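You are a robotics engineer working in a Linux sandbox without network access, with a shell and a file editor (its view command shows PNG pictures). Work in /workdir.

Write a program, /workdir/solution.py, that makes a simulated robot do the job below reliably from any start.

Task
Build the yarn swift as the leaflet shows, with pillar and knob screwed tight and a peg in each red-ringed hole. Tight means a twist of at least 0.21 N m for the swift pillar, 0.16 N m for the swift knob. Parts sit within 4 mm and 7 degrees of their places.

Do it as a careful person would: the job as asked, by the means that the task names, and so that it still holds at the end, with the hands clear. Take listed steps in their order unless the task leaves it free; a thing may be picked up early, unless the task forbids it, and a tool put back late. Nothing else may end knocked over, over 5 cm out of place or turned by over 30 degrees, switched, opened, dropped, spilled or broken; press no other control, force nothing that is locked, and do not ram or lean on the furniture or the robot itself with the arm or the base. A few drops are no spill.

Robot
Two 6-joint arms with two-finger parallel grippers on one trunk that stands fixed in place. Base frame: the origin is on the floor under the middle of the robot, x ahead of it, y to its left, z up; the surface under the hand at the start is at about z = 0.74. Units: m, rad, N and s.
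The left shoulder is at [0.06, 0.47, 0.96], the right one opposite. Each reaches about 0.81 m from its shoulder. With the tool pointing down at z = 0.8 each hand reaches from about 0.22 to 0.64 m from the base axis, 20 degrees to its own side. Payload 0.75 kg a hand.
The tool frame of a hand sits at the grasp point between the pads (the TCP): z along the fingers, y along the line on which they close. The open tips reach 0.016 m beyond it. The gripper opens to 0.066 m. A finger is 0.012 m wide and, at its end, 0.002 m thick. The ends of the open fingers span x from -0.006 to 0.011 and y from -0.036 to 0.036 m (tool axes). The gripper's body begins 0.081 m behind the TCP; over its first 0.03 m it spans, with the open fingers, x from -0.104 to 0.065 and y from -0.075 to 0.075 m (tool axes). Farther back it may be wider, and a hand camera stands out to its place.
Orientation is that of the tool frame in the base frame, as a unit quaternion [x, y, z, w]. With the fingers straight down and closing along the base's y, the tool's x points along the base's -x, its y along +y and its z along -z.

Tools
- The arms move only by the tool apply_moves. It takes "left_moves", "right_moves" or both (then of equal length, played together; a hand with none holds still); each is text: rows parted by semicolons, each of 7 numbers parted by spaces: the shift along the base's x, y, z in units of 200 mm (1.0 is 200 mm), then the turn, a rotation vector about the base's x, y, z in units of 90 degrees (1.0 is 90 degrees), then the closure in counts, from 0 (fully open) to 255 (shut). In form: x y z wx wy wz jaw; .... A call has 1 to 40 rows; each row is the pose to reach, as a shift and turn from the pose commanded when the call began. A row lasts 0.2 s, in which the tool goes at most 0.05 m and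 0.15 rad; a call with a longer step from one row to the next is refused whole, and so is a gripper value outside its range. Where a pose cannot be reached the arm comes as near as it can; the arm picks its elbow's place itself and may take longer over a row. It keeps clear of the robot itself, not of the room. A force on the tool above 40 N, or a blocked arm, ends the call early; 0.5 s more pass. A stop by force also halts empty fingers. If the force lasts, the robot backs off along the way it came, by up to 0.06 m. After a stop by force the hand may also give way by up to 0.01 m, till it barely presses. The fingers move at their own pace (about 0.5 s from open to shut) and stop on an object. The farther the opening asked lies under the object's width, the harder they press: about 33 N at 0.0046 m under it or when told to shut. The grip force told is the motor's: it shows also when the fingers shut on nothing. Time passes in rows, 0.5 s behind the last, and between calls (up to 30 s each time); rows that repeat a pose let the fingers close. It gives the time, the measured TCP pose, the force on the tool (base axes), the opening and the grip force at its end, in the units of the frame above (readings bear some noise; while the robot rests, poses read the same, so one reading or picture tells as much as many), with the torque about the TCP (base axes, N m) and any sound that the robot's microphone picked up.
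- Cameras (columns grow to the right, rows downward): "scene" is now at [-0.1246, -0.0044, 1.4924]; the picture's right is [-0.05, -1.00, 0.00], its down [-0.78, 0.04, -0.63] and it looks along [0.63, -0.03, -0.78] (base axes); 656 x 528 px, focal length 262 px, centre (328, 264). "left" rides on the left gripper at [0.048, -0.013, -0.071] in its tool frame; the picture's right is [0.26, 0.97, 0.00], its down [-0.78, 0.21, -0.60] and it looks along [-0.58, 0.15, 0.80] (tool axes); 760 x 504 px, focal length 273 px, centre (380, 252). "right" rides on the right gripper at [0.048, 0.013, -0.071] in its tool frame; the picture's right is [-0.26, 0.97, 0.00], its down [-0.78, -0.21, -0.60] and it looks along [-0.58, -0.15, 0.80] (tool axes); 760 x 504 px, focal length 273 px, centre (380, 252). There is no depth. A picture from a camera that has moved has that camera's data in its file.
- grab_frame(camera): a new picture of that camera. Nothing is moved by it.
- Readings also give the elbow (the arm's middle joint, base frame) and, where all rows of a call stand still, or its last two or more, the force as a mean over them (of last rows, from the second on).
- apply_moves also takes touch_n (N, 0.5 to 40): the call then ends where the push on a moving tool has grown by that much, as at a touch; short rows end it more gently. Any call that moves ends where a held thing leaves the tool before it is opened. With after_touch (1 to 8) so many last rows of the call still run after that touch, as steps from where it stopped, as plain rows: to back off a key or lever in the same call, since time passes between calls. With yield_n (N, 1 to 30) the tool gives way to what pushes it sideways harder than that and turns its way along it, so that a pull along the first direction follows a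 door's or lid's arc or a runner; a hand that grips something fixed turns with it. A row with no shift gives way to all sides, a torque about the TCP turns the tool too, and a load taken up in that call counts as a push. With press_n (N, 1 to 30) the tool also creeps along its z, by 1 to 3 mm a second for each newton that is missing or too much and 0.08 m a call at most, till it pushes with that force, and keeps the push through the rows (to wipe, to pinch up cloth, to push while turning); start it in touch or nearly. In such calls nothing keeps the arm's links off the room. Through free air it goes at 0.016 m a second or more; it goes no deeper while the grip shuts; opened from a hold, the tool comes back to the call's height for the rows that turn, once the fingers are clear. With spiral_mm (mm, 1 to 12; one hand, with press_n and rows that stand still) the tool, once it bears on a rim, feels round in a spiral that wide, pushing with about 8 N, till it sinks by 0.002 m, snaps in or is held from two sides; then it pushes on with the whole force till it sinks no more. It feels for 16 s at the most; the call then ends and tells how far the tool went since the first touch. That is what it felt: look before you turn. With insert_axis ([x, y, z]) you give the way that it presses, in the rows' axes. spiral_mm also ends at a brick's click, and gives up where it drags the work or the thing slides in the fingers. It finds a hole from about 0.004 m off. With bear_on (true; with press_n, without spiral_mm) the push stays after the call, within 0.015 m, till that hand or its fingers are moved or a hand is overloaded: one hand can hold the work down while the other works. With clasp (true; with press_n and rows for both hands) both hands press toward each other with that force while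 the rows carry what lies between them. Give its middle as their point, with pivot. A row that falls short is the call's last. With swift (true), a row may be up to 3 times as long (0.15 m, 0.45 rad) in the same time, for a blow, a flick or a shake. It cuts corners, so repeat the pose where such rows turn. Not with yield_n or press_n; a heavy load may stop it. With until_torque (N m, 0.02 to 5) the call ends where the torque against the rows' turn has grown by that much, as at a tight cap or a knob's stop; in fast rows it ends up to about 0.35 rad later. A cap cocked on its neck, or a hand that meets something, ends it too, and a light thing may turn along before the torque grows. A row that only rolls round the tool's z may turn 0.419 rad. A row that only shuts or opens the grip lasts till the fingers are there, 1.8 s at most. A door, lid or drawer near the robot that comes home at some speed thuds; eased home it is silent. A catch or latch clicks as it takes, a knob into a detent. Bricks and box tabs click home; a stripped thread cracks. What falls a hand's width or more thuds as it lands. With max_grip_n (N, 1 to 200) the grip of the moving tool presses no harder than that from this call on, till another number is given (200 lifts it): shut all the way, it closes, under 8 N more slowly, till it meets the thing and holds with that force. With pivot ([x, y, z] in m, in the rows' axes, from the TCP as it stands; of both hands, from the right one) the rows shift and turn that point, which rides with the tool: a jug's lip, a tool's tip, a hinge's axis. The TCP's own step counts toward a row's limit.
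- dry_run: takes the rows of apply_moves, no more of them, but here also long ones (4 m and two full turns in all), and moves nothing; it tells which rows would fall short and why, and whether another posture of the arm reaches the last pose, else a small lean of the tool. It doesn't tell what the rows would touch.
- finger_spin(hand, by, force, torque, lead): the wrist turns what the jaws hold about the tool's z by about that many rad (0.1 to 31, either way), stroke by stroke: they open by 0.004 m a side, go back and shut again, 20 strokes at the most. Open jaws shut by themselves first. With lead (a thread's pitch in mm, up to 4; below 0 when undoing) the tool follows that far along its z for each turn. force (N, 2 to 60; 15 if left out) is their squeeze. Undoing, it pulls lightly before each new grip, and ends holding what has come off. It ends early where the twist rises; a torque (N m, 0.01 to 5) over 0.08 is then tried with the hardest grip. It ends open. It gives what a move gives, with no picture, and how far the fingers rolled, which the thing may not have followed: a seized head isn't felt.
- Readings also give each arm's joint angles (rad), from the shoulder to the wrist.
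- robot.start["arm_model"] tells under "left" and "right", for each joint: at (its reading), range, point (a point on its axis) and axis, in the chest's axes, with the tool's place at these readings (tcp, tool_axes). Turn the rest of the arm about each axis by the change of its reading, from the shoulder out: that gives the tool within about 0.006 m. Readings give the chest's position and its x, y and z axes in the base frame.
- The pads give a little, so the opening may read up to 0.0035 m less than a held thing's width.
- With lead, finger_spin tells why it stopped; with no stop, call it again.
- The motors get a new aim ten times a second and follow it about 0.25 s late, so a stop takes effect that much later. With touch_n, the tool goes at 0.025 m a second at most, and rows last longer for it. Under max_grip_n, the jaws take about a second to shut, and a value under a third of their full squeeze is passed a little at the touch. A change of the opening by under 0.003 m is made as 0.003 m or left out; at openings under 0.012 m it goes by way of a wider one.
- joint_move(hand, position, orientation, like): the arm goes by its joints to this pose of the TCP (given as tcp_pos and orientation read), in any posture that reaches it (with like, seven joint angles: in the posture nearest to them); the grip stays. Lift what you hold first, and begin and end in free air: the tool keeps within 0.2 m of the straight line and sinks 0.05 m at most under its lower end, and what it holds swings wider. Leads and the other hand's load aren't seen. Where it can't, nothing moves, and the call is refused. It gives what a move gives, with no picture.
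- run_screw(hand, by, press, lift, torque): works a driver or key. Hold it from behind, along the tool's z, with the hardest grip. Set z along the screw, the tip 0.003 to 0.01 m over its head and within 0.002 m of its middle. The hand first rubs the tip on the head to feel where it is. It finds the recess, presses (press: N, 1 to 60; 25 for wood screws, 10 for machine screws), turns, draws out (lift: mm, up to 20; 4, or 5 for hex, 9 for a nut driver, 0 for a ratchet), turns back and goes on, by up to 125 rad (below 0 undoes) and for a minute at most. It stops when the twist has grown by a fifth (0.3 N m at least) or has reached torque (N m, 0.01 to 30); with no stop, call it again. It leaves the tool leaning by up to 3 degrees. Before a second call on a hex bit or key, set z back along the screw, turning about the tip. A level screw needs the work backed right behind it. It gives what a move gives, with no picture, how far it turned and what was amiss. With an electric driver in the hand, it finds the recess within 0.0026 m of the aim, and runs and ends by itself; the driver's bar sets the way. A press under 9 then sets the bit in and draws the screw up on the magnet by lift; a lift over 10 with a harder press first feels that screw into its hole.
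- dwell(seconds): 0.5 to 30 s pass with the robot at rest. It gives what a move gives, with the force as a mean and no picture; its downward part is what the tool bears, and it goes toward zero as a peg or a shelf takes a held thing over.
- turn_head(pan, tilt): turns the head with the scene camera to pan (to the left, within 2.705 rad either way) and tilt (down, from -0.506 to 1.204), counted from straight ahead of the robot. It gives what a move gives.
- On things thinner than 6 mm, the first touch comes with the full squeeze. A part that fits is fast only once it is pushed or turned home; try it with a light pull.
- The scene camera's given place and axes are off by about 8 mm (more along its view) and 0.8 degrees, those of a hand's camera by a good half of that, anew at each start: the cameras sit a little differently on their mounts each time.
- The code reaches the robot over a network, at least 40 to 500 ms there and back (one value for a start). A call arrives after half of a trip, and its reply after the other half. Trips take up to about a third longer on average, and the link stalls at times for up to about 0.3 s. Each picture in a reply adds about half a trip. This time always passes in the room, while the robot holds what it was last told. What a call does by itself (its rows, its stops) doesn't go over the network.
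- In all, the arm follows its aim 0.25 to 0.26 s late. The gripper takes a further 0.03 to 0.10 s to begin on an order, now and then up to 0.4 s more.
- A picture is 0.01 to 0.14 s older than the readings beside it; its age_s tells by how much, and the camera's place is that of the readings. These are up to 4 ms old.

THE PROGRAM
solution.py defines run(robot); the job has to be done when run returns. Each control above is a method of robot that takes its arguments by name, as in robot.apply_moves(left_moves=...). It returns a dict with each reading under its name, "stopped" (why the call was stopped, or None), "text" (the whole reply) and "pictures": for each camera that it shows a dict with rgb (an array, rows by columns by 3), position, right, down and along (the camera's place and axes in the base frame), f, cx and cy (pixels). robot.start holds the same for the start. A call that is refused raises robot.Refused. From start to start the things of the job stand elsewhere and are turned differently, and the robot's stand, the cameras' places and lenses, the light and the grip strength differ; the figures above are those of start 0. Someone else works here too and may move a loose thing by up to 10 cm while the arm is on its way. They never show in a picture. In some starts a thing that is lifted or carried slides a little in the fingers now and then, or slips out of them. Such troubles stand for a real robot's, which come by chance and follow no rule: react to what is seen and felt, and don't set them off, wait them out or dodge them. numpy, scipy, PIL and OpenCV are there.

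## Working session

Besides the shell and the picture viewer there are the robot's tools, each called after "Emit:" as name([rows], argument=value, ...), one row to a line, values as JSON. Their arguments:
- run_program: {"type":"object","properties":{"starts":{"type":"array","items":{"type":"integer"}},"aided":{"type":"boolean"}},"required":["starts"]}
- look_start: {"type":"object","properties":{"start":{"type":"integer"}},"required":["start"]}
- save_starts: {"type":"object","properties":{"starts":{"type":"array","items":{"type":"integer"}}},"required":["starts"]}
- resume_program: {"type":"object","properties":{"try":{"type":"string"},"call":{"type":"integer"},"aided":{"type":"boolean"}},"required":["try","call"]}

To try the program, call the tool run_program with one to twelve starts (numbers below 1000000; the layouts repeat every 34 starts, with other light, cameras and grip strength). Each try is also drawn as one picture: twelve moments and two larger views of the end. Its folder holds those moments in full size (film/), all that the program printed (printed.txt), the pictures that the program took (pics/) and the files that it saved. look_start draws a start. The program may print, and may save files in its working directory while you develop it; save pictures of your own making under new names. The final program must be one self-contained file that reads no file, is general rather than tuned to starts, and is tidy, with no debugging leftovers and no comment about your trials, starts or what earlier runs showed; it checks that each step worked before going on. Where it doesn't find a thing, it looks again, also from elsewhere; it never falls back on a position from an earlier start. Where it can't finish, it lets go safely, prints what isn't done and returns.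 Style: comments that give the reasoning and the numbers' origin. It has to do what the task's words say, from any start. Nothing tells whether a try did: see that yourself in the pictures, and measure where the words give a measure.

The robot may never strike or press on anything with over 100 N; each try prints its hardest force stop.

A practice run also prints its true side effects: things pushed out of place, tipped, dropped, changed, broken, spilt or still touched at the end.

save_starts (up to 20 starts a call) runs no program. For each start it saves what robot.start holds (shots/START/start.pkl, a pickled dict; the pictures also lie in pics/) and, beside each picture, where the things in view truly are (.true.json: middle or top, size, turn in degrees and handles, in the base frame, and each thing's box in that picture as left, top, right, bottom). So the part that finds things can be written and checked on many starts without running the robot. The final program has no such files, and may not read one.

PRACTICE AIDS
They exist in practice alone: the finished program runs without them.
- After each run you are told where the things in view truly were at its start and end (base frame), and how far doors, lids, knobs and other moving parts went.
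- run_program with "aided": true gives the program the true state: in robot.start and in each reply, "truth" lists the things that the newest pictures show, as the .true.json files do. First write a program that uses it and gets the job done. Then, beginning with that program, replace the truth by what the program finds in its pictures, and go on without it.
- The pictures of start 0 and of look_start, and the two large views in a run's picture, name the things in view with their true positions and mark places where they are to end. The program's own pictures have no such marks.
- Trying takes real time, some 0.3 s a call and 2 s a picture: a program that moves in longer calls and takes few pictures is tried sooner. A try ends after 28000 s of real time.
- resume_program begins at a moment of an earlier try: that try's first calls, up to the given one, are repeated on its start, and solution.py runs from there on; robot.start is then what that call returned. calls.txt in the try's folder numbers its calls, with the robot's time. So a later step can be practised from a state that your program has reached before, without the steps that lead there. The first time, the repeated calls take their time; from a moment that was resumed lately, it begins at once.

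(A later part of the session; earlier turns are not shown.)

```bash
cd /workdir; wc -l src/* dev/*.py; cat src/10_* src/20_*
```

```text
   141 src/10_geometry.py
   172 src/20_shapes.py
   380 src/30_vision.py
   183 src/40_arm.py
    68 src/45_parts.py
    77 src/50_cell.py
   117 src/60_plan.py
   105 src/70_skills.py
    78 src/75_fit.py
     3 dev/build.py
     2 dev/colors.py
    16 dev/dv.py
     6 dev/ed.py
    47 dev/ex.py
    86 dev/hook.py
    49 dev/k0.py
    28 dev/lib0.py
    10 dev/mont.py
    16 dev/off.py
    26 dev/prof.py
    34 dev/sk.py
  1321 dev/sol.py
    20 dev/t1.py
    52 dev/t10.py
    19 dev/t11.py
    18 dev/t12.py
    42 dev/t13.py
    13 dev/t14.py
    13 dev/t15.py
    18 dev/t16.py
    16 dev/t17.py
    12 dev/t18.py
    10 dev/t19.py
    23 dev/t2.py
     5 dev/t20.py
    11 dev/t21.py
     4 dev/t22.py
    12 dev/t23.py
     7 dev/t24.py
     8 dev/t25.py
     8 dev/t26.py
    19 dev/t27.py
    16 dev/t28.py
    42 dev/t3.py
    24 dev/t4.py
    32 dev/t5.py
    23 dev/t6.py
    37 dev/t7.py
    24 dev/t8.py
     9 dev/t9.py
     9 dev/tile.py
    15 dev/top.py
   131 dev/v0.py
    24 dev/x_pillar.py
  3681 total
import functools
import itertools
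from dataclasses import dataclass

import cv2
import numpy as np
from scipy.spatial import ConvexHull
from scipy.spatial.transform import Rotation

MM, DEG = 1e-3, np.pi / 180
X, Y, Z = np.eye(3)
TABLE = 0.74  # height of the table top, from the task
inv, norm = np.linalg.inv, np.linalg.norm


class Trouble(Exception):
    """A step did not come off; the text says what was seen."""


# ---------------------------------------------------------------- poses
# A pose is a 4 x 4 matrix; a twist is a small shift followed by a rotation vector.

def pose(place=(0, 0, 0), turn=(0, 0, 0)):
    T = np.eye(4)
    T[:3, :3] = cv2.Rodrigues(np.array(turn, float))[0]
    T[:3, 3] = place
    return T


def turned(axis, angle):
    return pose(turn=axis * angle)


def raised(T, height):
    return pose(Z * height) @ T


def nudge(twist):
    return pose(twist[:3], twist[3:])


def twist_of(T):
    return np.r_[T[:3, 3], Rotation.from_matrix(T[:3, :3]).as_rotvec()]


def step_between(A, B):
    """Shift and turn from A to B along the base's axes, as apply_moves counts them."""
    return np.r_[B[:3, 3] - A[:3, 3], twist_of(B @ inv(A))[3:]]


def moved(T, points):
    return points @ np.swapaxes(T[..., :3, :3], -1, -2) + (T[:3, 3] if T.ndim == 2 else T[:, None, :3, 3])


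def adjoint(T):
    """Takes a twist in T's own axes to one about the origin of the axes that T is given in."""
    A = np.zeros((6, 6))
    A[:3, :3] = A[3:, 3:] = T[:3, :3]
    A[:3, 3:] = np.cross(T[:3, 3], T[:3, :3].T).T
    return A


def unit(v):
    return v / (norm(v, axis=-1, keepdims=True) + 1e-12)


def ramp(value, zero, one):
    return np.clip((value - zero) / (one - zero), 0, 1)


def spread(shift, turn):
    """Six standard deviations from millimetres and degrees, one for all axes or one for each."""
    return np.r_[np.ones(3) * shift * MM, np.ones(3) * turn * DEG]


def heading(direction):
    return np.arctan2(direction[1], direction[0])


def wrapped(angle, period=2 * np.pi):
    return (angle + period / 2) % period - period / 2


# ---------------------------------------------------------------- the arms' geometry
# Lengths and ranges are those of robot.start["arm_model"]. Six of the seven listed joints move:
# base, shoulder, elbow, forearm roll, wrist pitch and tool roll. The right arm's side is +1.

UPPER_ARM, FOREARM, HAND_LENGTH, CRANK = 0.3058, 0.300, 0.200, 0.1965


def shoulder(side):
    return np.array([0.06, -0.47 * side, 0.96])


def forward(side, q):
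    """The tool's pose at the joint angles q, and each joint's twist about the base's origin."""
    T, twists = pose(shoulder(side)), []
    for axis, angle, length in ((side * Z, q[0], 0), (Y, q[1] + CRANK, UPPER_ARM), (Y, q[2] - CRANK, FOREARM),
                                (side * Z, q[3], 0), (Y, q[4], HAND_LENGTH), (side * Z, q[5], 0)):
        twists.append(np.r_[T[:3, 3], T[:3, :3] @ axis])
        T = T @ turned(axis, angle) @ pose(Z * length)
    points, axes = np.split(np.array(twists), 2, axis=1)
    return T, np.c_[np.cross(points, axes), axes].T


def linkage(side, q):
    """The tool's poses and the elbow's places for a stack of joint angles."""
    upper, fore = (Rotation.from_euler("ZY", np.c_[side * q[:, 0], pitch]) for pitch in (q[:, 1] + CRANK, q[:, 1] + q[:, 2]))
    hand = fore * Rotation.from_euler("ZYZ", q[:, 3:] * [side, 1, side])
    elbow = shoulder(side) + upper.apply(UPPER_ARM * Z)
    T = np.tile(np.eye(4), (len(q), 1, 1))
    T[:, :3, :3], T[:, :3, 3] = hand.as_matrix(), elbow + fore.apply(FOREARM * Z) + hand.apply(HAND_LENGTH * Z)
    return T, elbow


def backward(side, T):
    """Both sets of joint angles, wrist up and wrist down, for a stack of tool poses.

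    Out of reach, the elbow comes out straight."""
    wrist = T[:, :3, 3] - HAND_LENGTH * T[:, :3, 2] - shoulder(side)
    span = norm(wrist, axis=1)
    bend = np.arccos(np.clip((span ** 2 - UPPER_ARM ** 2 - FOREARM ** 2) / (2 * UPPER_ARM * FOREARM), -1, 1))
    lean = np.arccos(wrist[:, 2] / span) - np.arctan2(FOREARM * np.sin(bend), UPPER_ARM + FOREARM * np.cos(bend))
    yaw = np.arctan2(wrist[:, 1], wrist[:, 0])
    R = np.swapaxes(Rotation.from_euler("ZY", np.c_[yaw, lean + bend]).as_matrix(), 1, 2) @ T[:, :3, :3]
    return np.array([np.c_[side * yaw, lean - CRANK, bend + CRANK, side * np.arctan2(flip * R[:, 1, 2], flip * R[:, 0, 2]),
                           flip * np.arccos(np.clip(R[:, 2, 2], -1, 1)),
                           side * np.arctan2(flip * R[:, 2, 1], -flip * R[:, 2, 0])] for flip in (1, -1)])


def near_angles(side, T, like):
    """The joint angles for each of the poses that are nearest to `like`, without a turn of the roll joints."""
    apart = wrapped(backward(side, T) - like)
    return like + apart[abs(apart).sum(2).argmin(0), np.arange(len(T))]


def tool_pose(place, yaw=0.0, lean=0.0):
    """Fingers down, leaning toward `yaw` by `lean`; the hand's camera is on the side away from `yaw`."""
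    return pose(place, Z * yaw) @ turned(Y, np.pi - lean)


# ---------------------------------------------------------------- shapes
# Sizes are in millimetres, measured in close pictures of the parts and of the fingers.

GREEN, PALE, BROWN, BRASS, WHITE, ORANGE, BLACK = range(7)
SMOOTH, CREASE, MARK = range(3)


def circle(radius, centre, count=32):
    angles = np.arange(count) * 2 * np.pi / count
    radius *= 1 + (np.pi / count) ** 2 / 3  # so that the polygon's mean radius is the one asked for
    return np.c_[radius * np.cos(angles), radius * np.sin(angles), 0 * angles] + centre


def rectangle(x0, x1, y0, y1, z):
    return np.array([(x0, y0, z), (x1, y0, z), (x1, y1, z), (x0, y1, z)], float)


class Shape:
    """Edges to be matched with pictures, and convex solids that hide things and may be bumped into."""

    def __init__(self, paint):
        self.paint = paint
        self.edges = np.zeros((0, 14))  # both ends, both faces' normals, kind, paint
        self.corners, self.planes, self.paints = [], [], []

    def add_edges(self, a, b, left, right, kind=None, paint=None):
        a, b, left, right = (v.reshape(-1, 3) for v in np.broadcast_arrays(a, b, left, right))
        kinds = np.where(np.sum(left * right, 1) < 0.5, CREASE, SMOOTH) if kind is None else np.full(len(a), kind)
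        rows = np.c_[a * MM, b * MM, left, right, kinds, np.full(len(a), self.paint if paint is None else paint)]
        convex = np.sum(np.cross(left, right) * (b - a), 1) > 1e-9
        self.edges = np.vstack([self.edges, rows[convex | (kinds == MARK)]])
        return self

    def loft(self, rings, paint=None):
        """A closed surface through rings of points, each counter-clockwise about the way to the next."""
        rings = np.array(rings, float)
        ahead = np.roll(rings, -1, 1)
        sides = unit(np.cross(ahead[1:] - rings[:-1], rings[1:] - ahead[:-1]))
        cap = np.broadcast_to(unit(np.cross(rings[0], ahead[0]).sum(0)), sides[:1].shape)
        faces = np.concatenate([-cap, sides, cap])
        self.add_edges(rings[:-1], rings[1:], np.roll(sides, 1, 1), sides, paint=paint)
        return self.add_edges(rings, ahead, faces[1:], faces[:-1], paint=paint)

    def solid(self, *rings, paint=None):
        self.paints.append(self.paint if paint is None else paint)
        self.corners.append(np.vstack(rings) * MM)
        self.planes.append(np.unique(ConvexHull(self.corners[-1]).equations.round(7), axis=0))
        points = np.vstack(self.corners)
        self.centre = (points.min(0) + points.max(0)) / 2
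        self.radius = norm(points - self.centre, axis=1).max()
        return self

    def box(self, x0, x1, y0, y1, z0, z1):
        return self.solid(rectangle(x0, x1, y0, y1, z0), rectangle(x0, x1, y0, y1, z1))

    def lathe(self, profile, paint=None):
        """A turned part from its (radius, height) outline."""
        for piece in zip(profile, profile[1:]):
            if piece[1][1] > piece[0][1]:
                self.solid(*(circle(r * 0.985, Z * z, 12) for r, z in piece), paint=paint)
        return self.loft([circle(r, Z * z) for r, z in profile], paint)

    def joined(self, other, T):
        """A new shape of this one and the other, which has the pose T in its axes."""
        both = Shape(self.paint)
        placed = np.c_[moved(T, other.edges[:, :3]), moved(T, other.edges[:, 3:6]), other.edges[:, 6:9] @ T[:3, :3].T,
                       other.edges[:, 9:12] @ T[:3, :3].T, other.edges[:, 12:]]
        both.edges = np.vstack([self.edges, placed])
        both.planes = self.planes + [planes @ inv(T) for planes in other.planes]
        return both

    def mark(self, radius, centre, normal=Z):
        ring = circle(radius, centre, 20)[::int(normal[2])]
        return self.add_edges(ring, np.roll(ring, -1, 0), normal, normal, MARK)

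    def hides(self, points, eye, margin):
        """Which points the solids, grown by the margin, hide from the eye; all in the shape's own axes."""
        hidden = np.zeros(len(points), bool)
        for planes in self.planes:
            height = points @ planes[:, :3].T + planes[:, 3] - margin
            rate = (eye - points) @ planes[:, :3].T + 1e-15
            crossing = -height / rate
            hidden |= np.where(rate > 0, crossing, 1).min(1) > np.where(rate < 0, crossing, 0).max(1)
        return hidden

    def balls(self):
        """Points over the surface, a centimetre or so apart, as balls of no radius."""
        points = np.vstack([np.linspace(edge[:3], edge[3:6], 2 + int(norm(edge[3:6] - edge[:3]) / 0.012))
                            for edge in self.edges[self.edges[:, 12] != MARK]])
        points = points[np.unique(np.round(points / 0.009), axis=0, return_index=True)[1]]
        return np.c_[points, np.zeros(len(points))]

    def samples(self, random, count=150):
        """Points spread through the solids, and the paint of each."""
        sizes = np.array([norm(np.ptp(corners, axis=0)) for corners in self.corners])
        chosen = np.searchsorted(np.cumsum(sizes), (np.arange(count) + 0.5) / count * sizes.sum())
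        points = [random.dirichlet(np.full(len(self.corners[k]), 2 / len(self.corners[k]))) @ self.corners[k] for k in chosen]
        return np.array(points), np.array(self.paints)[chosen]

    def distance(self, points):
        """A lower bound of each point's distance from the shape, negative inside."""
        return np.min([(points @ planes[:, :3].T + planes[:, 3]).max(-1) for planes in self.planes], 0)


def notched_bar(paint, length, width, height, notch_up, play, chamfer):
    end, wall = length / 2, width / 2 + play
    half = [(end, 0), (end, height), (wall + chamfer, height), (wall, height - chamfer), (wall, height / 2)]
    outline = half + [(-x, z) for x, z in half[::-1]]
    if not notch_up:
        outline = [(x, height - z) for x, z in outline[::-1]]
    bar = Shape(paint).loft([[(x, y, z) for x, z in outline] for y in (width / 2, -width / 2)])
    floor = 0 if notch_up else height / 2
    bar.box(-end, end, -width / 2, width / 2, floor, floor + height / 2)
    for x0, x1 in ((-end, -wall - chamfer / 2), (wall + chamfer / 2, end)):
        bar.box(x0, x1, -width / 2, width / 2, 0, height)
    return bar


def swift_arm(notch_up):
    arm = notched_bar(PALE, 320, 30, 18, notch_up, 0.4, 1.5).mark(4.4, (0, 0, 9 if notch_up else 18))
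    for sign in (-1, 1):
        for radius, x in ((5.1, 85), (5.1, 114), (5.1, 143), (11.3, 114)):
            arm.mark(radius, (sign * x, 0, 18))
    return arm


# A finger's sections (x from, x to, inner y, outer y, z) in the tool's axes, with y counted from its pad.
FINGER = np.array([(-1.6, 8.4, 0, 1.55, 14.7), (-12, 14.5, 2.8, 14.7, -15.3), (-20.7, 19.6, 5.2, 25.6, -40.3),
                   (-28, 32, 4, 26, -53), (-28, 32, 4, 26, -62), (-22, 29, 4, 26, -78)])


def finger_rings(sections, sign, width):
    return [rectangle(x0, x1, *sorted(sign * (y + width / MM / 2) for y in (y0, y1)), z) for x0, x1, y0, y1, z in sections]


def fingers_shape(width):
    """Both fingers at this opening. Only the straight edges of the tips are matched with pictures."""
    fingers = Shape(BLACK)
    for sign in (-1, 1):
        rings = finger_rings(FINGER, sign, width)
        fingers.loft(rings[1::-1]).solid(*rings[:3]).solid(*rings[2:])
    fingers.edges = fingers.edges[fingers.edges[:, 5] > 0]
    fingers.edges[:, 12] = SMOOTH
    return fingers


@functools.lru_cache(maxsize=200)
def hand_balls(side, width):
    """Balls (x, y, z, radius) that cover the hand: fingers, rail, camera, the block opposite it, motor and wrist."""
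    heights = (14.7, 7, -2, -12, -22, -32, -43, -55, -67)
    sections = np.array([np.interp(-np.array(heights), -FINGER[:, 4], column) for column in FINGER.T]).T
    rings = np.array([finger_rings(sections, sign, width) for sign in (-1, 1)])
    points = np.concatenate([rings, (rings + np.roll(rings, 1, 2))[:, :, 1::2] / 2], 2).reshape(-1, 3)
    body = ([(x, y, -88, 14) for x in (-10, 10) for y in range(-64, 65, 16)]
            + [(54, 13 * side, -83, 15), (35, 10 * side, -87, 8), (-55, 0, -122, 22), (-8, 0, -115, 38)]
            + [(x, y, -118, 24) for x in (-98, -78) for y in (-10, 10)] + [(0, 0, z, 45) for z in (-160, -200)])
    return np.vstack([np.c_[points, 0 * points[:, 0]], body]) * MM


STUDDED_FOOT = notched_bar(GREEN, 240, 36, 22, True, 0.5, 2).lathe([(3, 11), (3, 33), (2, 34)], BRASS)
CROSS_FOOT = notched_bar(GREEN, 240, 36, 22, False, 0.5, 2).mark(3.8, (0, 0, 22))
LOWER_BAR, UPPER_BAR = swift_arm(True), swift_arm(False)
PILLAR = (Shape(BROWN).lathe([(15, 0), (15, 34), (11, 40), (16, 45.8), (16, 50)])
          .lathe([(4, 50), (4, 77.4), (2.9, 78.4), (2.9, 87.5), (2, 89.3)], BRASS))
RING = Shape(WHITE).lathe([(17, 0), (17, 9)]).mark(4.3, (0, 0, 9))
KNOB = Shape(BROWN).lathe([(8.5, 0), (8.5, 4)], BRASS).lathe([(14, 4), (14, 18.6), (7.4, 24)])
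PEG = Shape(BROWN).lathe([(3.8, 0), (4.8, 1.2), (4.8, 15.8), (8, 15.8), (8, 61), (6.4, 76.5), (9, 89.6), (9, 94.8), (4.2, 99)])
BLOCK = Shape(ORANGE).loft([rectangle(-100, 100, -30, 30, z) for z in (0, 20)]).box(-100, 100, -30, 30, 0, 20)
LEAFLET = Shape(WHITE).loft([[(x, -96, 0), (x, 96, 0), (x, 0, 279)] for x in (-210, 210)]).solid(
    rectangle(-215, 215, -104, 104, 0), rectangle(-215, 215, -10, 10, 282))
```

```bash
cd /workdir; cat src/30_*
```

```text
# ---------------------------------------------------------------- pictures

def camera_pose(picture):
    T = pose(picture["position"])
    T[:3, :3] = Rotation.from_matrix(np.c_[picture["right"], picture["down"], picture["along"]]).as_matrix()
    return T


def read(image, pixels):
    pixels = pixels.astype(np.float32)
    return cv2.remap(image, pixels[..., 0], pixels[..., 1], cv2.INTER_LINEAR, borderMode=cv2.BORDER_REPLICATE)


class View:
    """A picture, and for each paint a map of how well each pixel's colour agrees with it."""

    def __init__(self, picture):
        self.focal, self.middle = picture["f"], np.array([picture["cx"], picture["cy"]]) - 0.5
        self.size = np.array(picture["rgb"].shape[1::-1])
        image = cv2.GaussianBlur(picture["rgb"].astype(np.float32), (0, 0), 0.6) + 4
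        # The grey table sets the white balance and the exposure; its middle is taken if enough of that is in view.
        some = image[::4, ::4].reshape(-1, 3)
        usable = (some.mean(1) > 45) & (some.max(1) < 250)
        ground = self.ground(camera_pose(picture), np.mgrid[:self.size[0]:4, :self.size[1]:4].T.reshape(-1, 2), TABLE)
        middle = usable & (abs(ground[:, :2] - (0.55, 0)) < (0.3, 0.6)).all(1)
        some = some[middle if middle.sum() > 1000 else usable]
        tints, tint = np.log(some[:, ::2] / some[:, 1:2]), np.zeros(2)
        for width in (0.3, 0.2, 0.1, 0.06):
            grey = np.argsort(norm(tints - tint, axis=1))[:max(200, np.sum(norm(tints - tint, axis=1) < width))]
            tint = np.median(tints[grey], 0)
        self.image = image / (np.exp([tint[0], 0, tint[1]]) * np.median(some[grey, 1])).astype(np.float32)
        red, blue = (np.log(self.image[..., k] / self.image[..., 1]) for k in (0, 2))
        light = self.image.mean(2)
        self.grey = (np.hypot(red, blue) < 0.13) & (light > 0.6)
        around = cv2.resize(np.where(self.grey, light, 1).clip(0, 2.5) * 100, None, fx=0.125, fy=0.125).astype(np.uint8)
        around = cv2.resize(cv2.medianBlur(around, 25), tuple(self.size.tolist())) / np.float32(100)
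        self.paints = [ramp(red, -0.05, -0.2),
                       ramp(blue, -0.12, -0.25) * ramp(red, 0.35, 0.25) * ramp(red + blue, -0.42, -0.3) * ramp(light, 0.3, 0.45),
                       ramp(red, 0.13, 0.28) * ramp(red + blue, -0.17, 0.0) * ramp(light, 0.95, 0.65),
                       ramp(red + blue, -0.15, -0.35),
                       ramp(np.hypot(red, blue), 0.2, 0.1) * ramp(light / around, 1.05, 1.25),
                       ramp(red, 0.1, 0.2) * ramp(blue, -0.15, -0.28) * ramp(light, 0.15, 0.3),
                       ramp(light, 0.45, 0.3) * ramp(np.hypot(red, blue), 0.35, 0.2)]

    def project(self, points):
        return points[..., :2] / np.maximum(points[..., 2:], MM) * self.focal + self.middle

    def ground(self, camera, pixels, height):
        """Where the pixels' rays come down to this height; far away for those that do not."""
        rays = np.c_[(pixels - self.middle) / self.focal, np.ones(len(pixels))] @ camera[:3, :3].T
        return camera[:3, 3] + rays * (height - camera[2, 3]) / np.minimum(rays[:, 2:], -1e-3)

    def shows(self, points, border=4):
        pixels = self.project(points)
        return (points[..., 2] > 0.02) & ((pixels > border) & (pixels < self.size - 1 - border)).all(-1)

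    def paint(self, paints, pixels, maps=None):
        """Row by row, the agreement of the pixels with that row's paint."""
        values = np.zeros(pixels.shape[:2], np.float32)
        for paint in np.unique(paints):
            values[paints == paint] = read((maps or self.paints)[paint], pixels[paints == paint])
        return values


class Outline:
    """Points along those edges of a shape that the camera sees, with T the shape's pose in the camera's axes."""

    def __init__(self, view, shape, T, others, most=260):
        eye = inv(T)[:3, 3]
        sight = eye - shape.edges[:, :3]
        left, right = (np.sum(shape.edges[:, k:k + 3] * sight, 1) > 0 for k in (6, 9))
        seen = (left != right) | (left & right & (shape.edges[:, 12] != SMOOTH))
        edges, rim = shape.edges[seen], (left != right)[seen]
        along = edges[:, 3:6] - edges[:, :3]
        pixels = norm(along, axis=1) * view.focal / norm(sight[seen] - along / 2, axis=1)
        ends = np.cumsum(pixels * np.where(edges[:, 12] == MARK, 1.5, 1))
        gap = max(min(2, ends[-1] / 40), ends[-1] / 3 / most)
        spots = np.arange(gap / 2, ends[-1], gap)
        index = np.searchsorted(ends, spots)
        edges, rim, along = edges[index], rim[index], along[index]
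        points = edges[:, 3:6] - along * ((ends[index] - spots) / np.diff(ends, prepend=0)[index])[:, None]
        keep = np.flatnonzero(view.shows(moved(T, points)))
        keep = keep[~shape.hides(points[keep], eye, -0.25 * MM)]
        for other, place, margin in others:
            here = moved(T, points[keep])
            near = norm(np.cross(unit(here), moved(place, other.centre)), axis=1) < other.radius + margin
            if near.any():
                back = inv(place)
                keep = np.delete(keep, np.flatnonzero(near)[other.hides(moved(back, here[near]), back[:3, 3], margin)])
        keep = keep[::1 + len(keep) // (2 * most)]
        self.points, self.rim, self.paints = points[keep], rim[keep], edges[keep, 13].astype(int)
        self.plain = np.where(self.rim | (edges[keep, 12] == MARK), 1, 0.2)  # creases are often too faint to see
        here = moved(T, self.points)
        self.pixels = view.project(here)
        # How each pixel moves with a twist of the shape.
        slope = (np.eye(3)[:2] - here[:, :2, None] / here[:, 2, None, None] * Z) * view.focal / here[:, 2, None, None]
        slope = slope @ T[:3, :3]
        self.flow = np.concatenate([slope, np.cross(self.points[:, None], slope)], 2)
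        self.normals = unit(np.einsum("nij,nj->ni", slope, along[keep])[:, ::-1] * [1, -1])
        outward = np.einsum("nij,nj,ni->n", slope, edges[keep, 6:9] + edges[keep, 9:12], self.normals)
        self.normals *= np.where(self.rim & (outward < 0), -1, 1)[:, None]
        self.across = np.einsum("ni,nij->nj", self.normals, self.flow)

    def doubt(self, covariance):
        """How far, in pixels, the outline may lie from where it is drawn (one standard deviation)."""
        return np.sqrt(np.percentile(np.sum(self.across @ covariance * self.across, 1), 90))

    def importance(self, covariance):
        """A weight for each point: a bar's short end tells what its long sides cannot."""
        rows = self.across * np.sqrt(self.plain)[:, None]
        leverage = np.sum(rows @ inv(rows.T @ rows + 10 * inv(covariance)) * rows, 1)
        return np.clip(leverage / leverage.mean(), 0, 6) + 0.4 * self.rim


def rough_match(view, outline, covariance, seed):
    """The likely twist that has the shape's paint inside its rim and not outside, by narrowing random trials."""
    shares = np.cumsum(outline.importance(covariance) * outline.rim)
    rim = np.searchsorted(shares, (np.arange(80) + 0.5) / 80 * shares[-1])
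    random, root = np.random.default_rng(seed), np.linalg.cholesky(covariance)
    trials = random.normal(size=(1500, 6)) * 1.3
    for width in np.geomspace(np.clip(outline.doubt(covariance) / 4, 1.5, 5), 1.5, 4):
        maps = {paint: cv2.GaussianBlur(view.paints[paint], (0, 0), width * 0.7) for paint in set(outline.paints)}
        pixels = outline.pixels[rim, None] + np.einsum("nij,kj->nki", outline.flow[rim], trials @ root.T, optimize=True)
        inner, outer = (view.paint(outline.paints[rim], pixels + side * width * outline.normals[rim, None], maps)
                        for side in (-1, 1))
        best = trials[np.argsort(0.004 * np.sum(trials ** 2, 1) - (inner - 0.8 * outer).mean(0))[:12]]
        trials = np.repeat(best, 60, 0) + random.normal(size=(720, 6)) * min(0.5, width / outline.doubt(covariance))
        trials[::60] = best
    return root @ best[0]


def find_edges(view, outline, reach):
    """For each point of the outline: how far along its normal the picture's edge lies, and how surely."""
    steps = np.arange(-reach - 2.5, reach + 2.6, 0.5)
    pixels = outline.pixels[:, None] + steps[:, None] * outline.normals[:, None]
    colours, paint = read(view.image, pixels), view.paint(outline.paints, pixels)
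    steps, inner, outer = steps[5:-5], paint[:, :-10], paint[:, 10:]
    contrast = norm(colours[:, 6:-4] - colours[:, 4:-6], axis=2)
    peak = np.zeros(contrast.shape, bool)
    peak[:, 1:-1] = (contrast[:, 1:-1] >= contrast[:, :-2]) & (contrast[:, 1:-1] > contrast[:, 2:])
    doubt = 0.1 if reach > 4 else 0.5  # close by, the edge's place counts for more than its colours
    fitting = np.where(outline.rim[:, None], (doubt + inner) * (1 + doubt - outer) / (1 + doubt) ** 2,
                       (doubt + np.maximum(inner, outer)) / (1 + doubt))
    strength = contrast ** 2 / (contrast ** 2 + 0.06 ** 2)  # the table's mottle stays under 0.03
    score = peak * (contrast > 0.035) * strength * fitting * np.exp(-0.5 * (steps / reach) ** 2)
    rows, best = np.arange(len(score)), np.clip(score.argmax(1), 1, len(steps) - 2)
    before, top, after = (contrast[rows, best + k] for k in (-1, 0, 1))
    offset = steps[best] + np.clip(0.25 * (before - after) / np.minimum(before - 2 * top + after, -1e-9), -0.5, 0.5)
    weight = strength[rows, best] * np.sqrt(fitting[rows, best]) * (score[rows, best] > 0.03)
    return offset, weight, np.where(outline.rim, inner[rows, best], np.maximum(inner, outer)[rows, best])


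@dataclass
class Match:
    T: np.ndarray  # the shape's pose in the camera's axes
    information: np.ndarray  # what the picture tells about a twist of it
    support: float  # share of the outline that lies on an edge of the picture
    weakest: float  # the same among those edges that fix the shape along one of its axes, for the worst axis
    colour: float  # share that has the right paint beside it
    surprise: float  # distance from the expected pose, in standard deviations

    def merit(self):
        return 0.7 * self.support + 0.3 * self.weakest + 0.2 * (self.colour - 0.8) - 0.004 * self.surprise ** 2


def fit_edges(view, shape, T, reaches, expected, covariance, others):
    """Draws the shape from the pose T onto the picture's edges, seeking them ever less far away."""
    stiffness = inv(covariance)
    for reach in reaches:
        outline = Outline(view, shape, T, others)
        if outline.rim.sum() < 12:
            return None
        offset, weight, colour = find_edges(view, outline, reach)
        weight = weight * (outline.rim | (reach < 5))
        drift, twist = twist_of(inv(expected) @ T), np.zeros(6)
        for scale in np.geomspace(reach / 2, max(0.4, reach / 6), 5):
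            # Neighbouring points err alike, so each counts as if good to a pixel only.
            trust = weight / (1 + ((offset - outline.across @ twist) / scale) ** 2) / np.clip(scale, 1, 2) ** 2
            information = outline.across.T @ (outline.across * trust[:, None])
            twist = np.linalg.solve(information + stiffness, outline.across.T @ (trust * offset) - stiffness @ drift)
        T = T @ nudge(twist)
    near = max(0.9, 0.3 * MM * view.focal / norm(moved(T, outline.points.mean(0))))
    on_edge = (weight > 0) & (abs(offset - outline.across @ twist) < near)
    share, drift = outline.importance(covariance), twist_of(inv(expected) @ T)
    fixing = unit(outline.across[:, :3]) ** 2 * outline.plain[:, None]
    weakest = np.min(on_edge @ fixing[:, :2] / (fixing[:, :2].sum(0) + 0.5))
    return Match(T, information, np.average(on_edge, weights=share), weakest, np.average(colour, weights=share),
                 np.sqrt(drift @ stiffness @ drift))


def match_shape(view, shape, expected, covariance, others):
    """The best of a few fits of the shape to the picture. None if too little of it is in view."""
    outline = Outline(view, shape, expected, others)
    if outline.rim.sum() < 12:
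        return None
    doubt, matches = outline.doubt(covariance), []
    for attempt in range(4 if doubt > 2.5 else 2):
        reach = np.clip(doubt * (1, 3)[attempt % 2] + 2, 3, (6, 20)[attempt % 2])
        reaches = np.r_[np.geomspace(reach, 2, 2 + int(2 * np.log(reach / 2))), 2]
        start = expected @ nudge(rough_match(view, outline, covariance, attempt)) if doubt > 2.5 else expected
        matches += filter(None, [fit_edges(view, shape, start, reaches, expected, covariance, others)])
        if matches and matches[-1].merit() > 0.88:
            break
    return max(matches, key=Match.merit, default=None)


def find_table(view, camera):
    """The half-planes that bound the near part of the table: the largest grey patch at its height, and a 15 mm rim."""
    grid = np.mgrid[0.15:0.95:0.005, -0.9:0.9:0.005, TABLE:TABLE + 1][..., 0].transpose(1, 2, 0)
    points = moved(inv(camera), grid)
    grey = read(view.grey.astype(np.uint8), view.project(points)) * view.shows(points)
    labels = cv2.connectedComponents(cv2.morphologyEx(grey, cv2.MORPH_OPEN, np.ones((3, 3))))[1]
    return ConvexHull(grid[labels == 1 + np.bincount(labels.ravel())[1:].argmax(), :2]).equations - [0, 0, 0.015]


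def inside(table, points):
    """How far within the table's edges each point is."""
    return -(points[..., :2] @ table[:, :2].T + table[:, 2]).max(-1)


def accounted_for(view, camera, others, table):
    """The pixels that show one of the other shapes, the floor around the table, or the picture's border."""
    ground = view.ground(camera, np.mgrid[:view.size[0]:2, :view.size[1]:2].T.reshape(-1, 2), TABLE)
    floor = ((inside(table, ground) < 0) & (ground[:, 0] < 0.9)).reshape((view.size[::-1] + 1) // 2)
    taken = cv2.resize(floor.astype(np.uint8), tuple(view.size.tolist()))
    taken[[0, -1]] = taken[:, [0, -1]] = 1
    for other, place, _ in others:
        for corners in (moved(place, corners) for corners in other.corners):
            if corners[:, 2].min() > 0.01:
                cv2.fillConvexPoly(taken, cv2.convexHull(view.project(corners).round().astype(np.int32)), 1)
    return cv2.dilate(taken, np.ones((3, 3))) > 0


def seek(view, camera, shape, rests, others, table):
    """Poses on the table in which the shape covers most paint of its colour that is not yet accounted for.

    Gives the best for each way of resting and each quarter turn, if more than half of it agrees."""
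    random, taken = np.random.default_rng(0), accounted_for(view, camera, others, table)
    points, paints = shape.samples(random)
    # What may be hidden counts a little against a pose, bare table fully.
    maps = {paint: np.where(taken, np.float32(0.3), view.paints[paint]) for paint in set(paints)}
    back, cell, guesses = inv(camera), 0.005 + shape.radius / 25, []

    def gain(around, trials):
        flat = (around[:, None, 0] + 1j * around[:, None, 1]) * np.exp(1j * trials[:, 2]) + trials[:, 0] + 1j * trials[:, 1]
        pixels = view.project(moved(back, np.stack(np.broadcast_arrays(flat.real, flat.imag, TABLE + around[:, None, 2]), -1)))
        u, v = (pixels - pixels.mean(0)).T
        area = np.sqrt(abs(u.var(1) * v.var(1) - (u * v).mean(1) ** 2))
        return (view.paint(paints, pixels, maps).mean(0) - 0.45) * area * (inside(table, trials) > 0)

    for rest in rests:
        centre = moved(rest, shape.centre)
        around = moved(rest, points) - centre * [1, 1, 0]
        seeds = view.ground(camera, np.argwhere(maps[shape.paint] > 0.5)[:, ::-1], TABLE + centre[2])
        seeds = np.unique((seeds[inside(table, seeds) > 0, :2] / cell).round(), axis=0) * cell
        for quarter in np.arange(4 if len(seeds) else 0) * np.pi / 2:
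            trials = np.vstack([np.c_[seeds, np.full(len(seeds), quarter + yaw)] for yaw in np.arange(0, 90, 9) * DEG])
            trials = random.permutation(trials)[:6000]
            for width in (1, 0.6, 0.35, 0.2):
                best = trials[np.argsort(-gain(around, trials))[:10]]
                trials = np.vstack([best, np.repeat(best, 40, 0) + random.normal(size=(400, 3)) * width * [cell, cell, 0.1]])
            x, y, yaw = best[0]
            guesses.append((gain(around, best[:1])[0], pose((x, y, TABLE), Z * yaw) @ pose(-centre * [1, 1, 0]) @ rest))
    most = max([0] + [value for value, _ in guesses])
    return [T for value, T in guesses if value > 0.4 * most > 0]


def notch_contrast(view, shape, T):
    """How unevenly bright a bar's top is around its middle. A notch casts shade; wood grain runs along the bar."""
    top = shape.corners[1][:, 2].max()
    points = np.array([[(x, y, top) for x in np.arange(-30, 31) * MM] for y in (-0.009, 0.009)])
    return np.log(read(view.image, view.project(moved(T, points))).sum(2)).std(1).mean()


# ---------------------------------------------------------------- what is believed to be where

class Belief:
    """One Kalman filter over the errors of the joints, of the cameras' mounts and of the things' poses."""

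    def __init__(self, size=240):
        self.x, self.P, self.used = np.zeros(size), np.zeros((size, size)), 0

    def reserve(self, sigma):
        index = slice(self.used, self.used + len(sigma))
        self.used += len(sigma)
        self.restart(index, np.diag(np.square(sigma)))
        return index

    def restart(self, index, covariance):
        self.x[index] = self.P[index] = self.P[:, index] = 0
        self.P[index, index] = covariance

    def measure(self, rows, misses, sigma):
        gain = self.P @ rows.T @ inv(rows @ self.P @ rows.T + np.diag(np.square(sigma)))
        self.x += gain @ misses
        self.shrink(gain @ rows @ self.P)

    def shrink(self, amount):
        self.P -= (amount + amount.T) / 2

    def relative(self, frame, base):
        """The frame's pose in the base's axes, and the twist of it that each error causes."""
        T = frame.pose()
        return inv(base.pose()) @ T, adjoint(inv(T)) @ (frame.twists() - base.twists())

    def expect(self, frame, camera):
        """Where the camera should see the frame; one picture is trusted to 0.15 mm and 0.1 degrees at best."""
        T, rows = self.relative(frame, camera)
        floor = spread(0.1 + 0.6 * norm(T[:3, 3]), 0.1) ** 2
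        return T, rows, rows @ self.P @ rows.T + np.diag(floor)

    def absorb(self, frame, camera, match):
        before = self.x.copy()
        for _ in range(3):
            T, rows, covariance = self.expect(frame, camera)
            miss = twist_of(inv(T) @ match.T) + rows @ (self.x - before)
            self.x = before + self.P @ rows.T @ np.linalg.solve(covariance, miss)
        joint = match.information @ inv(np.eye(6) + covariance @ match.information)
        self.shrink(self.P @ rows.T @ joint @ rows @ self.P)


class Room:
    """The base frame, on which every chain of frames ends."""

    def __init__(self, belief):
        self.belief = belief

    def pose(self):
        return np.eye(4)

    def twists(self):
        return np.zeros((6, len(self.belief.x)))


class Frame:
    """A pose that is known only so well and rides on a parent: the room, a hand or another frame."""

    def __init__(self, parent, local, sigma):
        self.belief, self.parent, self.rest = parent.belief, parent, local
        self.index = self.belief.reserve(sigma)

    def local(self):
        return self.rest @ nudge(self.belief.x[self.index])

    def pose(self):
        return self.parent.pose() @ self.local()

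    def twists(self):
        twists = self.parent.twists()
        twists[:, self.index] += adjoint(self.pose())
        return twists

    def covariance(self, sigma, axes):
        back = np.kron(np.eye(2), self.pose()[:3, :3].T @ axes.pose()[:3, :3])
        return back @ np.diag(np.square(sigma)) @ back.T

    def put(self, parent, local, sigma):
        """Forgets what was known. The new doubt is given along the parent's axes."""
        self.parent, self.rest = parent, local
        self.belief.x[self.index] = 0
        self.belief.restart(self.index, self.covariance(sigma, parent))

    def loosen(self, sigma, axes=None):
        self.belief.P[self.index, self.index] += self.covariance(sigma, axes or self.parent)

    def hand_over(self, parent):
        """Lets the frame ride on another parent from where it is now."""
        self.rest, rows = self.belief.relative(self, parent)
        self.parent = parent
        self.belief.x[self.index] = 0
        self.belief.P[self.index] = rows @ self.belief.P
        self.belief.P[:, self.index] = self.belief.P @ rows.T

    def pin(self, point, direction, value, sigma):
        """Tells the filter how far along one of the parent's directions a point of the frame lies."""
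        T, rows = self.belief.relative(self, self.parent)
        own = direction @ T[:3, :3]
        self.belief.measure(np.r_[own, np.cross(point, own)][None] @ rows, [value - direction @ moved(T, point)], [sigma])
```

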